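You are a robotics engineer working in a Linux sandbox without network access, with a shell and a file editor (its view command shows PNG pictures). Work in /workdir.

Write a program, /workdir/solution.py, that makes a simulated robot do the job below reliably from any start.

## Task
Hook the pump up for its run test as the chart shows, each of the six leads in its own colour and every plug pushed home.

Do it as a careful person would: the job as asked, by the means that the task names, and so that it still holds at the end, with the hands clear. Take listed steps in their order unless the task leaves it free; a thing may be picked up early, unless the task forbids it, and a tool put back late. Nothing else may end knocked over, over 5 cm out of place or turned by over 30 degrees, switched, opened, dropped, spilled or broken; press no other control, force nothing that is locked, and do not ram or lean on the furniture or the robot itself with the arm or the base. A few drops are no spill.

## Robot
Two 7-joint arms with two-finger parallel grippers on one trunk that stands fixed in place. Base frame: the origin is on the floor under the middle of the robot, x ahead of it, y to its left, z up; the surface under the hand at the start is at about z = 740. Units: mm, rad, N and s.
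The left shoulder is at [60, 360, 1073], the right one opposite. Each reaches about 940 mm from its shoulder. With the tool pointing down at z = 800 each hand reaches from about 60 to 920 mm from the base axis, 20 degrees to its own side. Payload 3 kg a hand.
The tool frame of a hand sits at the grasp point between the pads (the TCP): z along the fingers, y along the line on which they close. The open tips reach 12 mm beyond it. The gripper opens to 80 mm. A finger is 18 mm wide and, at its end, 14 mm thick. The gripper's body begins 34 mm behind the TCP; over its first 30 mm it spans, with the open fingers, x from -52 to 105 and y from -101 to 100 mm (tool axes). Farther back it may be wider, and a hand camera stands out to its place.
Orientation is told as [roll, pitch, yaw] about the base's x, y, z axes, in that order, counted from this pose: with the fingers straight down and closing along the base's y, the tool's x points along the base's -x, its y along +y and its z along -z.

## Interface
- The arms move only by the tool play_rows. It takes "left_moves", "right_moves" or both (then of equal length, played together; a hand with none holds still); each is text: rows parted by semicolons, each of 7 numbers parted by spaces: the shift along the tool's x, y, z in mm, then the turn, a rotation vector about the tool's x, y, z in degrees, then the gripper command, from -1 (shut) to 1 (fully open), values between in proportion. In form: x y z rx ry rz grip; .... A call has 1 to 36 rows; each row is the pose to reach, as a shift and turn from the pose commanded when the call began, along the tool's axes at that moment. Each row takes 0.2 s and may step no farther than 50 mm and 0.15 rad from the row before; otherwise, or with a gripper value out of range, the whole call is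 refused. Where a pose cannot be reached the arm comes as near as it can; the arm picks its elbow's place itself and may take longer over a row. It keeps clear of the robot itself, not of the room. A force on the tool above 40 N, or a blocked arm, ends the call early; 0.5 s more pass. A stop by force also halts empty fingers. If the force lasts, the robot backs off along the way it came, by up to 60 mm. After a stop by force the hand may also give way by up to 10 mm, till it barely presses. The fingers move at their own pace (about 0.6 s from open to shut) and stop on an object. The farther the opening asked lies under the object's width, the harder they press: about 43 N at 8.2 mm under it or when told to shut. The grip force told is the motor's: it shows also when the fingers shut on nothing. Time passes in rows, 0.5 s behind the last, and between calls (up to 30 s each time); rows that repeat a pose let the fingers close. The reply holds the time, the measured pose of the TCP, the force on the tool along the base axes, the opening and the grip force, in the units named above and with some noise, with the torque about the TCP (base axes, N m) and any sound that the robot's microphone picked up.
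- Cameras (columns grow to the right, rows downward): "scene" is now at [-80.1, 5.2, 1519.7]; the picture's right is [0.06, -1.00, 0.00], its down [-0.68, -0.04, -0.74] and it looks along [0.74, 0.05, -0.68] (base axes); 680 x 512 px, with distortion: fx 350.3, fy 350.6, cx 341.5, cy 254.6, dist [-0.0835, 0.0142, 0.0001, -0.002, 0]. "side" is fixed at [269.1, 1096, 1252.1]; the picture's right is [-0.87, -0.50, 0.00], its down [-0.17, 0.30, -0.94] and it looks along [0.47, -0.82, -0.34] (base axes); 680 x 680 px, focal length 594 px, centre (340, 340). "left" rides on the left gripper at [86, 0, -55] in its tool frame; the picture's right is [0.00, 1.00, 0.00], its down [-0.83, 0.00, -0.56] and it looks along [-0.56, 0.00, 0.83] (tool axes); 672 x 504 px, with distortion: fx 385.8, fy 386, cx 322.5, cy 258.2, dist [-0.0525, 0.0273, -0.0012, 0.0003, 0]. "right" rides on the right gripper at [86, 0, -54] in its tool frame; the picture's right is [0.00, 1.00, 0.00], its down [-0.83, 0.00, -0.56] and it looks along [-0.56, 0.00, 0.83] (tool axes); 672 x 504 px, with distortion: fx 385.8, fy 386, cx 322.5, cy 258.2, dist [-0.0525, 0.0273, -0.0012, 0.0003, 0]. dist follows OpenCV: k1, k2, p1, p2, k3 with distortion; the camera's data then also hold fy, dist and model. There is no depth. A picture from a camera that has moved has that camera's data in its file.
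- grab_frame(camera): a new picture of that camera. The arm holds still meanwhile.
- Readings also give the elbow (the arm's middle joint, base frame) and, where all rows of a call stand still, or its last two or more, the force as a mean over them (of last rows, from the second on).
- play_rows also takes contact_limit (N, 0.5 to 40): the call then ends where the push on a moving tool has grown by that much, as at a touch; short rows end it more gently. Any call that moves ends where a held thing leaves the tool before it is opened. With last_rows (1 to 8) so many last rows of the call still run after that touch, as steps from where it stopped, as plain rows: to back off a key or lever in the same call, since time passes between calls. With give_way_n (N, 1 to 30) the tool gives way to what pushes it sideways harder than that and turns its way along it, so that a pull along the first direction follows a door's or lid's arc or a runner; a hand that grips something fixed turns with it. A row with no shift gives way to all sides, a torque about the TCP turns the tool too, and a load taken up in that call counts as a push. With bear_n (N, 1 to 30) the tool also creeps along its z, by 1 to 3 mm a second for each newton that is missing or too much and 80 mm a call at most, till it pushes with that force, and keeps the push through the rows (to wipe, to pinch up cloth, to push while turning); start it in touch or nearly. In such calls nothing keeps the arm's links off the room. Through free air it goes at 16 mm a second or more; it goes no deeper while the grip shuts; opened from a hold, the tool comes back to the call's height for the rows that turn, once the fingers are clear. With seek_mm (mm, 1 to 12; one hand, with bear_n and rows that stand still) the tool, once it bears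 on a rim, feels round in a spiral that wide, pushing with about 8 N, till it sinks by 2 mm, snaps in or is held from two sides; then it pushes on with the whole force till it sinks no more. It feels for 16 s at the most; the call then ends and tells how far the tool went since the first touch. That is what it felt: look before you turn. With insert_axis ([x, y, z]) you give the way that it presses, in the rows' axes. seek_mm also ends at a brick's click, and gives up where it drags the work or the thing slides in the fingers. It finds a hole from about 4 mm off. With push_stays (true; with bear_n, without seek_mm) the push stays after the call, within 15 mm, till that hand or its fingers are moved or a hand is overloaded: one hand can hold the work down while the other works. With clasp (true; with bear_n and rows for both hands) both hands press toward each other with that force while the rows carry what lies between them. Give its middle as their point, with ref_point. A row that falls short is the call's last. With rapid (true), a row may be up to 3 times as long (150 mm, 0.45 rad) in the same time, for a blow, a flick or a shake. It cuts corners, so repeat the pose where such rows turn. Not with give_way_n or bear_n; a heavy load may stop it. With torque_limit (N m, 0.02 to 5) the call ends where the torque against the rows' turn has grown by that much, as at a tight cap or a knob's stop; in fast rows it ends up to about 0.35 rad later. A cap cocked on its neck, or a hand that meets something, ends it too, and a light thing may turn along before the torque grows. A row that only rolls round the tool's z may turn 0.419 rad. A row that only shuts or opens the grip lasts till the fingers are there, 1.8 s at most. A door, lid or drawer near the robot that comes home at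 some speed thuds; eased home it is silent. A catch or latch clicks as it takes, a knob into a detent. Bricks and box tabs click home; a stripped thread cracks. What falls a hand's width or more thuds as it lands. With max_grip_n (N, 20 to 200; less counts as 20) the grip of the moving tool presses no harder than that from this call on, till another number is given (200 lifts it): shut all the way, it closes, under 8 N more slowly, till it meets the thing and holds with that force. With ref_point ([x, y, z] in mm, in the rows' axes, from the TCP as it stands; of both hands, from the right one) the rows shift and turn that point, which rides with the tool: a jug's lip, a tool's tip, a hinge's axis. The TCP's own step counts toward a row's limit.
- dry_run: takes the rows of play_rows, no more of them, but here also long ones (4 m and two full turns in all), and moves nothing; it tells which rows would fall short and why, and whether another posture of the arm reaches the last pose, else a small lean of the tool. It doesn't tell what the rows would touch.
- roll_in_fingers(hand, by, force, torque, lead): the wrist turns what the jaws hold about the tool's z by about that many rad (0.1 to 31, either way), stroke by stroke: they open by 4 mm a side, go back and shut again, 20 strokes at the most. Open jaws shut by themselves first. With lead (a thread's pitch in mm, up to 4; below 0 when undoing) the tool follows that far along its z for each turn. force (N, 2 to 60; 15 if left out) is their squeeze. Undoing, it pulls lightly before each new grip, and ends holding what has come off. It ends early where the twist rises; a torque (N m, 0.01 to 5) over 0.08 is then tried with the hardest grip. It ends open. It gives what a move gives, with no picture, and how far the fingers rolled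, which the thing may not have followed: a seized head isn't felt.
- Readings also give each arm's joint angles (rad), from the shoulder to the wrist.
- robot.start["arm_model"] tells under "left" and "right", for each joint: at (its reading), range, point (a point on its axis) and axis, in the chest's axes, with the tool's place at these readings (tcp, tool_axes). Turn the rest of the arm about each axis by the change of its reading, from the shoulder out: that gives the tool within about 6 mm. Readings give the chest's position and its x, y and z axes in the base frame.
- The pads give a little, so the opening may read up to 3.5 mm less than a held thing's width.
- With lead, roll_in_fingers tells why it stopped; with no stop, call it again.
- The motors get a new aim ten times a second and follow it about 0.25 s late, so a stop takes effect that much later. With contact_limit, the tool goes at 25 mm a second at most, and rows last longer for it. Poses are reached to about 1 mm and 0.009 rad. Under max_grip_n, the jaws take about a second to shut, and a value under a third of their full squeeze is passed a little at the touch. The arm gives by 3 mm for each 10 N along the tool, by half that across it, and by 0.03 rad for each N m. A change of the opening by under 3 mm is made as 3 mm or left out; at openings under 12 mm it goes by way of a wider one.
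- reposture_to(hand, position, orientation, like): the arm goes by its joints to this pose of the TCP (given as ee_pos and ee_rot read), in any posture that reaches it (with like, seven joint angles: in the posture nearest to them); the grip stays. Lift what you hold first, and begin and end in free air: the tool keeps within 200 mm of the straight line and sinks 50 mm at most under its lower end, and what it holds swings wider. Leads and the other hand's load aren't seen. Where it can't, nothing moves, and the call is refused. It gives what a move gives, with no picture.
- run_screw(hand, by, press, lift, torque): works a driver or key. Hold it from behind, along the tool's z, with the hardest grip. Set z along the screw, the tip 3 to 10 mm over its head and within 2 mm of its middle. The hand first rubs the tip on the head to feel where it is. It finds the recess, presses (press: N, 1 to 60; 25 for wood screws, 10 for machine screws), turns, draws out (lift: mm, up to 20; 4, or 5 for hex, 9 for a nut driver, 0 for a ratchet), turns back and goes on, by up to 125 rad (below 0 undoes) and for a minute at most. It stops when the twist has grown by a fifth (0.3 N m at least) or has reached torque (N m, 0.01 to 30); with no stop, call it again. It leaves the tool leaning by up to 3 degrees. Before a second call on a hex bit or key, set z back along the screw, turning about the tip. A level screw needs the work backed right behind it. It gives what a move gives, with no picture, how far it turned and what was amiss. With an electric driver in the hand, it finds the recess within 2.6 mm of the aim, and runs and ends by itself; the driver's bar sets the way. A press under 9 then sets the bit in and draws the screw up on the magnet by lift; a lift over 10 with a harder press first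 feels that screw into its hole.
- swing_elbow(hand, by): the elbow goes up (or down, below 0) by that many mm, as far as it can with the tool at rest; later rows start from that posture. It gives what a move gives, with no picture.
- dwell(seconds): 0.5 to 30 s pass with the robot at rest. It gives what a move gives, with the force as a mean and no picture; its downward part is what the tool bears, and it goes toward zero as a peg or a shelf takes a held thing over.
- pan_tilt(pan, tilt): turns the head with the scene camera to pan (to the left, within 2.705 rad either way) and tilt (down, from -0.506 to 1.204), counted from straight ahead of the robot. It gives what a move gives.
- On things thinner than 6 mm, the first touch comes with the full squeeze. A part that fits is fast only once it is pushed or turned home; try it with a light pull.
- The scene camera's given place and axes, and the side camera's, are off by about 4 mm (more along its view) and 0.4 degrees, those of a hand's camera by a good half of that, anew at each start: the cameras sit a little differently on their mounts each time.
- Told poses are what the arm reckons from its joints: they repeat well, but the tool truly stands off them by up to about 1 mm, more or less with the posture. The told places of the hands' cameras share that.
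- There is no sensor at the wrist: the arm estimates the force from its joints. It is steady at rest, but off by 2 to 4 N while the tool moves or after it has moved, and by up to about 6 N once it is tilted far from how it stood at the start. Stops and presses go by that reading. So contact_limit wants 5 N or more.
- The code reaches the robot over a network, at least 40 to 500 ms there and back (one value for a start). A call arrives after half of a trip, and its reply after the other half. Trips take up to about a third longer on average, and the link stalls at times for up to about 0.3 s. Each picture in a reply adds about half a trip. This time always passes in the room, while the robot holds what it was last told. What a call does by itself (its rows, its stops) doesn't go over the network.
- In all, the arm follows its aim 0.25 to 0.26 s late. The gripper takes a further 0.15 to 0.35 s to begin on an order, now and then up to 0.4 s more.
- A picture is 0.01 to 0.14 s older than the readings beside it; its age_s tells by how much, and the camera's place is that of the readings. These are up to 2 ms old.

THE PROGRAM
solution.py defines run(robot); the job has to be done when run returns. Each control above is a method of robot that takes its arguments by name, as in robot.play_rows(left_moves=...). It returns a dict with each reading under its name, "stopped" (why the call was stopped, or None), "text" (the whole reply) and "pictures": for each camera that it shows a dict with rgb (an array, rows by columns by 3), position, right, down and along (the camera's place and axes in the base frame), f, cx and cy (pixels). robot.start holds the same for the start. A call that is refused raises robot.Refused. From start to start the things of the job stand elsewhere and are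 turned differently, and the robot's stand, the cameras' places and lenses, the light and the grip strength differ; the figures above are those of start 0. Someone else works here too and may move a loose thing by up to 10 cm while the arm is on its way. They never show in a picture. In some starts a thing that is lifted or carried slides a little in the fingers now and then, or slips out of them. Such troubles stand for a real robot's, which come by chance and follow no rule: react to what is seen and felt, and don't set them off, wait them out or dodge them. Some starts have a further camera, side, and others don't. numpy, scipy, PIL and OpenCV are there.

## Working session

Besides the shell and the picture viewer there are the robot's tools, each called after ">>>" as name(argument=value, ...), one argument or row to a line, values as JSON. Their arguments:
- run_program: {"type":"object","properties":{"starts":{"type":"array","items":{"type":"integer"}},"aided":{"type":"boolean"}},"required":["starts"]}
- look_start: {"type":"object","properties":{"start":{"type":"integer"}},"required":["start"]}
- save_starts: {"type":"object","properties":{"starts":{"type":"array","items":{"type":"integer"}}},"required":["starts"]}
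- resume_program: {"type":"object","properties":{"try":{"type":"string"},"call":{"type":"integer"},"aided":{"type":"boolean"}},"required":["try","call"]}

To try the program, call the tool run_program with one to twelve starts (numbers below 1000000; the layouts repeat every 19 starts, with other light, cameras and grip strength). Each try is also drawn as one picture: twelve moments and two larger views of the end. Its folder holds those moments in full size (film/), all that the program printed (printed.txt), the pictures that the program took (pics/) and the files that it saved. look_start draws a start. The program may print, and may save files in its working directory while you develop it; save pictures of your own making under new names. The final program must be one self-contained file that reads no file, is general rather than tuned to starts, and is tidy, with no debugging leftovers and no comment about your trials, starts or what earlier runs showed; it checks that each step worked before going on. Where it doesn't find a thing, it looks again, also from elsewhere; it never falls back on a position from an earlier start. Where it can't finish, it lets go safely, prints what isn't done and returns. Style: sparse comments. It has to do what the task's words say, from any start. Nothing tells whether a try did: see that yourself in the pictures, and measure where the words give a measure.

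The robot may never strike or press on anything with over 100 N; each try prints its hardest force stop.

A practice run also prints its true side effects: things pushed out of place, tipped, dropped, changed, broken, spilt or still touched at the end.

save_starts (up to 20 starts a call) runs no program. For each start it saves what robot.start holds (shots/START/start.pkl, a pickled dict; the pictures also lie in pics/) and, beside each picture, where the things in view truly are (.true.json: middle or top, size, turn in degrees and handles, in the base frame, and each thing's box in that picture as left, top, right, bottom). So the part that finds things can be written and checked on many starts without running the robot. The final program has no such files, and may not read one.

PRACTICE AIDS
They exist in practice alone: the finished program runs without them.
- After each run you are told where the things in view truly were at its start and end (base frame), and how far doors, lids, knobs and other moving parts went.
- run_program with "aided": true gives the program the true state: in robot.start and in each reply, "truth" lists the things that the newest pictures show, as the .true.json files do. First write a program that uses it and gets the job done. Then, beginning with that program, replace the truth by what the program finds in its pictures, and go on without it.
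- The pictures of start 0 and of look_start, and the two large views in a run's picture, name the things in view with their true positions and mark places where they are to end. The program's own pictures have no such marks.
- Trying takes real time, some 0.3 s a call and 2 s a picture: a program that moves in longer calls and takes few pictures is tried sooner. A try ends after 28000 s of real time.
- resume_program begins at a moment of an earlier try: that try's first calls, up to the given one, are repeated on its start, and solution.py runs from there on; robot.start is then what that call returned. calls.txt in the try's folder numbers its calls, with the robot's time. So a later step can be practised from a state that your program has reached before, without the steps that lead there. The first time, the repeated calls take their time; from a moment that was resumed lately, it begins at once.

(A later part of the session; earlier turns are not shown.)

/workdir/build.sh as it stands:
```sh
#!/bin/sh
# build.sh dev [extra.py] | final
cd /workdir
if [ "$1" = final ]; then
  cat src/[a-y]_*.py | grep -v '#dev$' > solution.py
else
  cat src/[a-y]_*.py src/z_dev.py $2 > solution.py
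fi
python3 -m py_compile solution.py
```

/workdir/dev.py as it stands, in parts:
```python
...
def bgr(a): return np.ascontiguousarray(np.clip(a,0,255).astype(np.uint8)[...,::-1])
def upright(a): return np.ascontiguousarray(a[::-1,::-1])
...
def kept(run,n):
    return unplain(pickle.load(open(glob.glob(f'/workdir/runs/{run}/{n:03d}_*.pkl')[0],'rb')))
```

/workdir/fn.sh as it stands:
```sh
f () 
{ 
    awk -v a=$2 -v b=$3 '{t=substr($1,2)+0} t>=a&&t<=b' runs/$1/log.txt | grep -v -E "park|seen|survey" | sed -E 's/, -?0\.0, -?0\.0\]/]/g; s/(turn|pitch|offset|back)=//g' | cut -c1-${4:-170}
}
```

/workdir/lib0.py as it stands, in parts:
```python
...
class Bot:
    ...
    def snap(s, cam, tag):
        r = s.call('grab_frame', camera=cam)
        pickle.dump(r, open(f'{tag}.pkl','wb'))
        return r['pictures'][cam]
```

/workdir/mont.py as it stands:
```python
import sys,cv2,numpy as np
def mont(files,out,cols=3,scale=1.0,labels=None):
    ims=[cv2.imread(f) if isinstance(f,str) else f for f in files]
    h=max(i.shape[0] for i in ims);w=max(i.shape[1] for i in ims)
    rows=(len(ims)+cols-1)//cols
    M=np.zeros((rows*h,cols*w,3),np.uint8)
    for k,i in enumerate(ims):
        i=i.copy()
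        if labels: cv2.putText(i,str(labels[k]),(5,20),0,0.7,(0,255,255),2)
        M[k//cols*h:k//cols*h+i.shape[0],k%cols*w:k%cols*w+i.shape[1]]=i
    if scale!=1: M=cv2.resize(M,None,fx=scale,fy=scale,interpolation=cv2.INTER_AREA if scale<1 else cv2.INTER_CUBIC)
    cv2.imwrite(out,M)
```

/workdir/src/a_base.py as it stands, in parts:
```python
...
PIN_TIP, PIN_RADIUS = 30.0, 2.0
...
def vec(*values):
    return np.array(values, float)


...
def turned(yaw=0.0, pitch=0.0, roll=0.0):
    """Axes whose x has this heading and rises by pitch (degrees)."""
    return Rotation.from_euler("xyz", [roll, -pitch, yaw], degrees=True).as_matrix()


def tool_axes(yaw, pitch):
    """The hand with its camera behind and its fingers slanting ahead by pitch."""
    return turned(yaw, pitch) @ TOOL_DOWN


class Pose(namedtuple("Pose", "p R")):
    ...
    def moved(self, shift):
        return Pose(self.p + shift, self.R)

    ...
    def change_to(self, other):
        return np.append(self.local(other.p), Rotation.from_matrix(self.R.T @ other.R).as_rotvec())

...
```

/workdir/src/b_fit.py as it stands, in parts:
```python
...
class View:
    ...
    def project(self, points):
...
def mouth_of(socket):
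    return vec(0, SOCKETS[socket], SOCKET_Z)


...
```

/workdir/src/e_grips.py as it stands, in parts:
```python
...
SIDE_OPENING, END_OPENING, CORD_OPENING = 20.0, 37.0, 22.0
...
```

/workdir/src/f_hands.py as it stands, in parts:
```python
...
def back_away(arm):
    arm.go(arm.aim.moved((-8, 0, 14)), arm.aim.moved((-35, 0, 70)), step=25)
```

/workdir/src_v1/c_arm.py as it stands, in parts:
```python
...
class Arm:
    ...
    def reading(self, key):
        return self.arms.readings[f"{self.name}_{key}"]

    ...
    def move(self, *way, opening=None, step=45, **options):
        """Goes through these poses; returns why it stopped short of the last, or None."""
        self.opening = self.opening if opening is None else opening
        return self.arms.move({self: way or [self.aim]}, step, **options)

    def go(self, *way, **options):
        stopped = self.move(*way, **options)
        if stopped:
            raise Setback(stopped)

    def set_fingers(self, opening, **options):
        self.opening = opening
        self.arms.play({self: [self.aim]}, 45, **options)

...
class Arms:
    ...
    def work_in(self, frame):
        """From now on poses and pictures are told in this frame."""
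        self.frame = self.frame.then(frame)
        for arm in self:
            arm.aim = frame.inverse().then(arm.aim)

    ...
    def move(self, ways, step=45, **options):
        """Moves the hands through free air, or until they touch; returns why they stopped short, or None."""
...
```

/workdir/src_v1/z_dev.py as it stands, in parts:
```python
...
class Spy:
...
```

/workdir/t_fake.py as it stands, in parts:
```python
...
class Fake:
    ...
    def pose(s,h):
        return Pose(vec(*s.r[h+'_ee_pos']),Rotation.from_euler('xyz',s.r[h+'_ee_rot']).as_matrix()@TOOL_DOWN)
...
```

```bash
cd /workdir; cat > /tmp/a.py <<'E'
from dev import *
ims=[]
for n in (1,2,3):
    v=kept('013_start18',n)['view']
    c=v.project(mouth_of('tester PE')+(-15,0,0))
    im=cv2.resize(bgr(cv2.getRectSubPix(v.rgb,(200,160),(float(c[0]),float(c[1])))),None,fx=2.5,fy=2.5,interpolation=cv2.INTER_CUBIC)
    ims.append(upright(im))
cv2.imwrite('v/a.png',np.hstack(ims))
E
PYTHONPATH=. python3 /tmp/a.py; cat runs/013_start18/printed.txt | head -30; . ./fn.sh; grep -n "tester PE" runs/012_start18/log.txt | head
```

```text
gap 2.7 [-1.5 -0.6  1.4]
0 [-1.   0.2  2.5] [-11.   -2.1   3.3] 2.7 False None
1 [0.1 0.4 3. ] [-29.1  -4.3  11.4] 2.9 False a hand fell short of its aim
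107:[402s c244] PLUG IN green tester PE right [-164.2, 362.8, 6.0][88.4, -0.0, 0.0] SideGrip(pitch=33, back=11) 
122:[454s c272] DONE tester PE True
252:[879s c523]   seen tester PE 10.89 0.86 empty 1.00
262:[915s c542]   seen tester PE 10.94 0.88 empty 1.00
276:[957s c564]   seen tester PE 10.97 0.88 empty 1.00
285:[988s c583]   seen tester PE 10.62 0.88 empty 1.00
301:[1023s c606]   seen tester PE 10.59 0.88 empty 1.00
  File "/tmp/a.py", line 1, in <module>
    from dev import *
  File "/workdir/dev.py", line 2, in <module>
    exec(''.join(open(f).read() for f in sorted(glob.glob('/workdir/src/[a-y]_*.py'))))
    ~~~~^^^^^^^^^^^^^^^^^^^^^^^^^^^^^^^^^^^^^^^^^^^^^^^^^^^^^^^^^^^^^^^^^^^^^^^^^^^^^^^
  File "<string>", line 5, in <module>
ModuleNotFoundError: No module named 'cv2'
```

View /workdir/v/a.png

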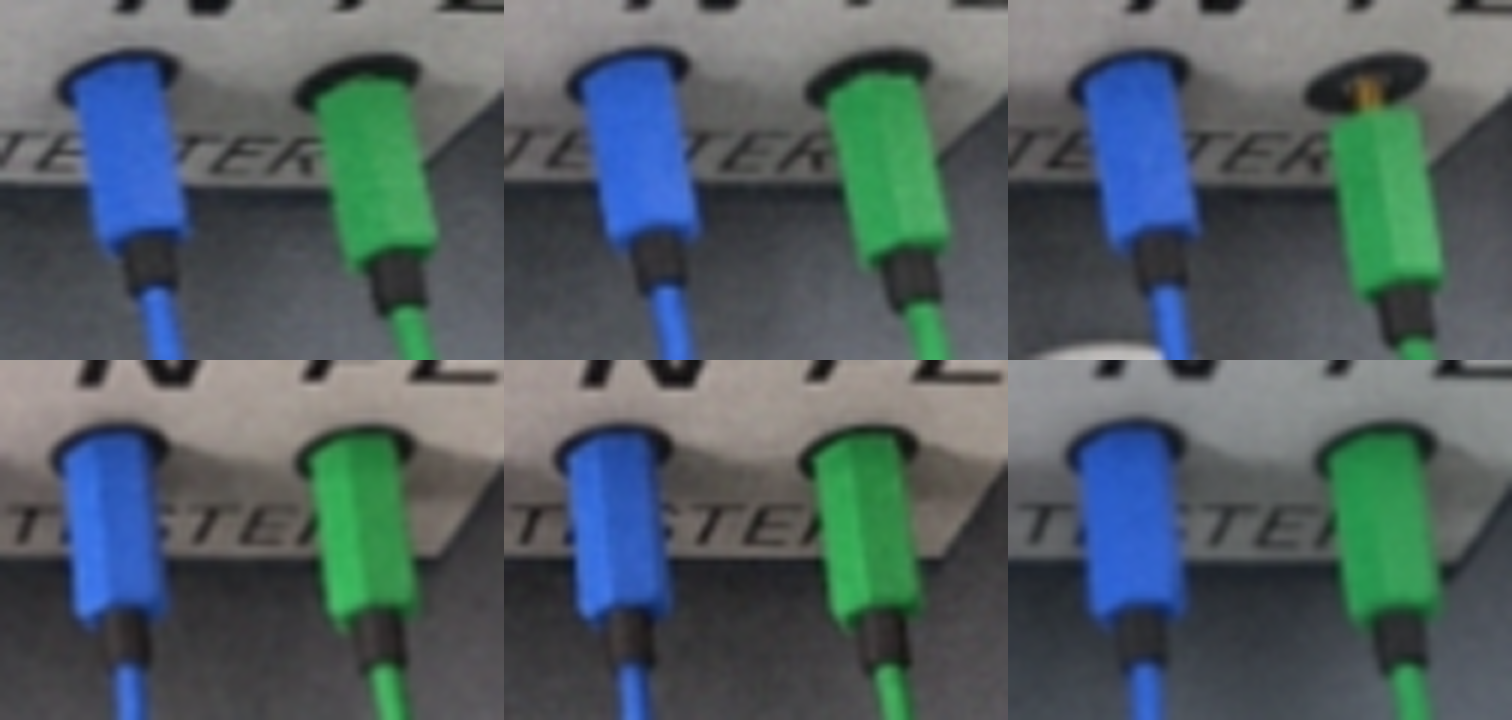

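```bash
cd /workdir; cp /tmp/a.py t_a.py; python3 t_a.py; . ./fn.sh; f 012_start18 400 456 200
```

```text
[402s c244] PLUG IN green tester PE right [-164.2, 362.8, 6.0][88.4] SideGrip(33, 11) 
[413s c248] close 37 [-163.1, 363.6, 6.8][88.8, 0.2, 1.7] 0.98 [0.8, -1.1, 0.8]
[419s c251] took SideGrip(33, 11) rest -0.10 z -0.10 gap 12.30 
[424s c253] mouth [0.0, 1.2, -0.6] 1.00 F [0.1, -0.4, 1.3]
[424s c253] held 38 [-89.2, 171.2, 54.9][1.3, -0.2, 0.1] 0.75 gap 12.30 
[428s c256] held 39 [-37.9, 115.3, 40.5][-0.7, 0.2, 0.1] 0.74 gap 12.30 
[430s c257] tip [-3.2, -0.1, -0.5] allowed 19.28 pitch 32.71
[432s c258] push 10.50 9 -> 8.07 F 5.40 snap False
[434s c259] push 20.50 30 -> 13.99 F 18.41 snap False
[437s c260] wiggle 22 -> 16.54 F 19.01 snap False
[438s c261] push 23.50 34 -> 16.62 F 23.02 snap False
[444s c265] regrip 15.50 12.70 [-1.2, -2.0, 2.3]
[446s c267] push 20.50 30 -> 15.58 F 13.12 snap False
[449s c268] wiggle 22 -> 17.75 F 16.91 snap False
[450s c269] push 23.50 34 -> 17.75 F 20.32 snap False
[454s c272] DONE tester PE True
```

View /workdir/v/a.png

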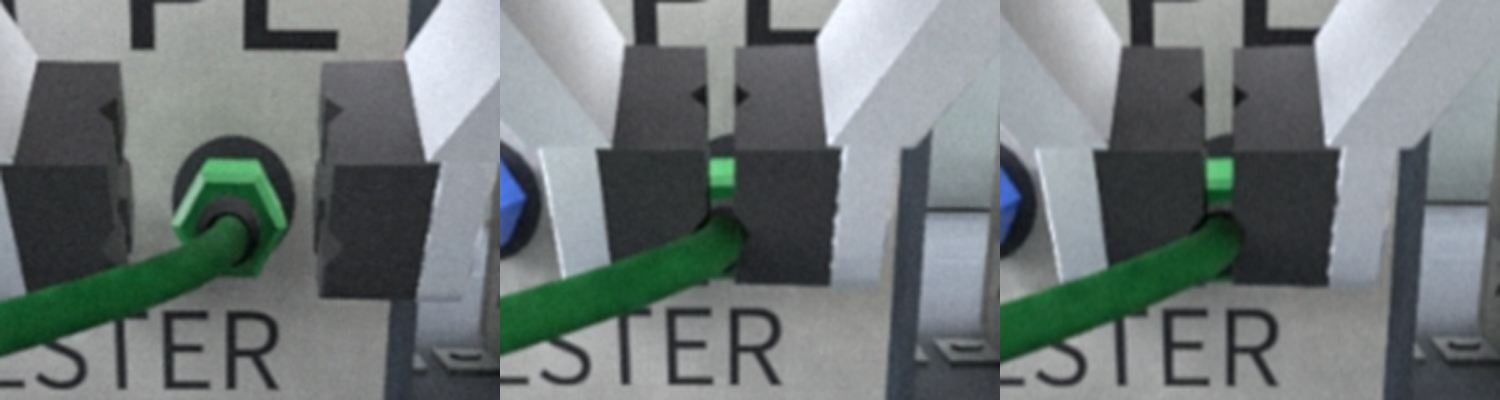

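```bash
cd /workdir
cat > x5.py <<'E'


def run(robot):
    robot = Spy(robot)
    arms = Arms(robot); _ARMS.append(arms)
    arms.work_in(Pose(vec(*RIG[:3]), turned(RIG[3])))
    arm = arms.both[1]
    mouth = mouth_of("tester PE") + (0, 1.2, -0.6)
    plug = Pose(mouth + (13.1 - PIN_TIP, 0, 0), np.eye(3))
    tool = Pose(plug.p + (-5.5, 0, 3), tool_axes(0, 38))
    arm.go(tool.moved((-3, 0, 7)), tool, opening=SIDE_OPENING, step=15)
    f0 = arm.force
    def show(tag):
        print(tag, f"t{arms.readings['time_s']:.1f}", (arm.pose.p - tool.p).round(1), np.degrees(tool.change_to(arm.pose)[3:]).round(1), (arm.force - f0).round(1), np.round(arm.reading("torque"), 2), arm.gap, arm.reading("finger_force"), arms.snapped, arms.readings["stopped"])
    show("open")
    arm.set_fingers(0, max_grip_n=200)
    show("shut")
    for force in (15, 22, 27, 30):
        arm.move(*[arm.aim] * 10, bear_n=force, insert_axis=arm.aim.R[0].tolist(), **OPT)
        show(f"bear{force}")
        if force == 15: print(arms.readings["text"][:700])
        if arms.snapped: break
    arm.set_fingers(SIDE_OPENING)
    show("open")
    arm.aim = arm.pose
    back_away(arm)
RIG=(782.1,-299.9,740.6,0.3)
OPT=dict(give_way_n=2)
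E
./build.sh dev x5.py
```

```text
(no output)
```

>>> resume_program(
  try="012_start18",
  call=272,
)

```text
start 18: the program ran to its end; ended at 468 s after 7 calls; force stops 0; side effects: none; picture: runs/014_start18/film.png
truly, at the start (base frame, mm): red test lead middle [747.0, -390.0, 743.0]; red test plug middle [776.0, -112.0, 746.0], turned -6.0 degrees; red test plug middle [718.0, -668.0, 746.0], turned 174.0 degrees; blue test lead middle [736.0, -307.0, 743.0]; blue test plug middle [764.0, -28.0, 746.0], turned -6.0 degrees; blue test plug middle [710.0, -585.0, 746.0], turned 174.0 degrees; green test lead middle [612.0, -212.0, 743.0]; green test plug middle [617.0, 67.0, 746.0], turned -1.0 degrees; green test plug middle [632.0, -488.0, 746.0], turned -164.0 degrees; yellow test lead middle [578.0, -313.0, 743.0]; yellow test plug middle [579.0, -34.0, 746.0], turned 0.0 degrees; yellow test plug middle [577.0, -593.0, 746.0], turned 180.0 degrees; white test lead middle [694.0, -152.0, 743.0]; white test plug middle [719.0, 127.0, 746.0], turned -5.0 degrees; white test plug middle [666.0, -430.0, 746.0], turned 175.0 degrees; black test lead middle [611.0, -392.0, 743.0]
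truly, at the end (base frame, mm): red test lead middle [658.0, -740.0, 750.0]; red test plug middle [601.0, -634.0, 749.0], turned 106.0 degrees; blue test lead middle [647.0, -303.0, 758.0]; blue test plug middle [774.0, -148.0, 782.0], turned -90.0 degrees; green test lead middle [638.0, -240.0, 754.0]; green test plug middle [774.0, -186.0, 782.0], turned -91.0 degrees; green test plug middle [623.0, -482.0, 746.0], turned -173.0 degrees; yellow test lead middle [649.0, -182.0, 759.0]; yellow test plug middle [774.0, -34.0, 782.0], turned -90.0 degrees; yellow test plug middle [774.0, -281.0, 782.0], turned -90.0 degrees; white test lead middle [694.0, -152.0, 743.0]; white test plug middle [719.0, 127.0, 746.0], turned -5.0 degrees; white test plug middle [666.0, -430.0, 746.0], turned 174.0 degrees; black test lead middle [611.0, -392.0, 743.0]; black test plug middle [638.0, -114.0, 746.0], turned -6.0 degrees
open t456.2 [-1.   0.6  0.4] [-0.1  0.2 -0.3] [0. 0. 0.] [ 0.03  0.22 -0.17] 19.8 0.0 False None
shut t457.6 [-1.1 -0.7  0.6] [-0.   0.2 -0.1] [ 0.6 -3.7 -0.5] [ 0.11  0.39 -0.05] 12.7 33.5 False None
bear15 t460.4 [-1.  -0.3  0.8] [0.8 0.6 0.3] [-11.4  -0.7  -0.7] [-0.11  0.29 -0.1 ] 12.7 32.5 False None
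time_s: 460.4
left_ee_pos: [469.7, 448.8, 1085.2]
left_ee_rot: [-0.003, 0.003, -0.002]
left_force: [-0.3, 0.1, 0.0]
left_mean force: [0.08, 0.21, 0.47]
left_torque: [0.05, 0.04, -0.01]
left_finger_gap: 80.0
left_finger_force: 0.1
left_joint angles: [0.833, -0.684, -0.911, 2.417, -0.552, 1.244, 0.243]
left_elbow: [0.1, 523.1, 1350.0]
right_ee_pos: [758.1, -185.1, 785.8]
right_ee_rot: [-0.009, -0.653, -0.002]
right_force: [-12.8, 0.3, 2.1]
right_mean force: [-13.6, -1.43, 3.29]
right_torque: [-0.11, 0.29, -0.1]
right_finger_gap: 12.7
right_finger_force: 32.5
right_joint angles: [0.579, 0.911, -0.255, 1.81, 0.562, -0.176, -0.096]
right_elbow: [321.1, -214.0, 1204.0]
right joints allow a turn ab
bear22 t463.1 [ 1.3 -0.4  0.9] [0.8 0.9 0.3] [-20.4  -0.5  -0.9] [-0.15  0.22 -0.23] 12.7 33.1 True None
open t464.9 [ 1.3 -0.4  0.9] [0.8 0.9 0.3] [ 1.6  0.1 -1.8] [-0.14  0.13 -0.22] 19.8 0.2 True None
```

```bash
cd /workdir; sed -i 's/^OPT=.*/OPT=dict()/; s/if force == 15: print.*/pass/' x5.py; ./build.sh dev x5.py
```

```text
(no output)
```

>>> resume_program(
  try="012_start18",
  call=272,
)

```text
start 18: the program ran to its end; ended at 468 s after 7 calls; force stops 0; side effects: none; picture: runs/015_start18/film.png
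truly, at the start (base frame, mm): red test lead middle [747.0, -390.0, 743.0]; red test plug middle [776.0, -112.0, 746.0], turned -6.0 degrees; red test plug middle [718.0, -668.0, 746.0], turned 174.0 degrees; blue test lead middle [736.0, -307.0, 743.0]; blue test plug middle [764.0, -28.0, 746.0], turned -6.0 degrees; blue test plug middle [710.0, -585.0, 746.0], turned 174.0 degrees; green test lead middle [612.0, -212.0, 743.0]; green test plug middle [617.0, 67.0, 746.0], turned -1.0 degrees; green test plug middle [632.0, -488.0, 746.0], turned -164.0 degrees; yellow test lead middle [578.0, -313.0, 743.0]; yellow test plug middle [579.0, -34.0, 746.0], turned 0.0 degrees; yellow test plug middle [577.0, -593.0, 746.0], turned 180.0 degrees; white test lead middle [694.0, -152.0, 743.0]; white test plug middle [719.0, 127.0, 746.0], turned -5.0 degrees; white test plug middle [666.0, -430.0, 746.0], turned 175.0 degrees; black test lead middle [611.0, -392.0, 743.0]
truly, at the end (base frame, mm): red test lead middle [658.0, -740.0, 750.0]; red test plug middle [601.0, -634.0, 749.0], turned 106.0 degrees; blue test lead middle [648.0, -303.0, 758.0]; blue test plug middle [774.0, -148.0, 782.0], turned -90.0 degrees; green test lead middle [638.0, -240.0, 754.0]; green test plug middle [774.0, -186.0, 782.0], turned -90.0 degrees; green test plug middle [623.0, -482.0, 746.0], turned -173.0 degrees; yellow test lead middle [649.0, -182.0, 759.0]; yellow test plug middle [774.0, -34.0, 782.0], turned -90.0 degrees; yellow test plug middle [774.0, -281.0, 782.0], turned -90.0 degrees; white test lead middle [694.0, -152.0, 743.0]; white test plug middle [719.0, 127.0, 746.0], turned -5.0 degrees; white test plug middle [666.0, -430.0, 746.0], turned 174.0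 degrees; black test lead middle [611.0, -392.0, 743.0]; black test plug middle [638.0, -114.0, 746.0], turned -6.0 degrees
open t456.2 [-0.8  0.3  0.7] [-0.1  0.2 -0.2] [0. 0. 0.] [ 0.02  0.24 -0.16] 19.8 0.0 False None
shut t457.6 [-0.9 -0.7  0.7] [-0.   0.2 -0.2] [ 0.6 -3.4 -0.6] [ 0.05  0.32 -0.04] 12.7 33.1 False None
bear15 t460.4 [-0.8 -0.6  0.7] [ 0.1  0.3 -0.1] [-15.2  -5.    2.6] [ 0.06  0.24 -0.12] 12.7 33.1 False None
bear22 t463.1 [ 1.6 -0.6  0.7] [ 0.1  0.5 -0.1] [-18.   -5.7   3.1] [ 0.02  0.24 -0.28] 12.7 32.8 True None
open t465.4 [ 1.5 -0.5  0.7] [ 0.1  0.5 -0.1] [ 0.7 -0.9 -0.9] [ 0.03  0.24 -0.15] 19.8 0.0 True None
```

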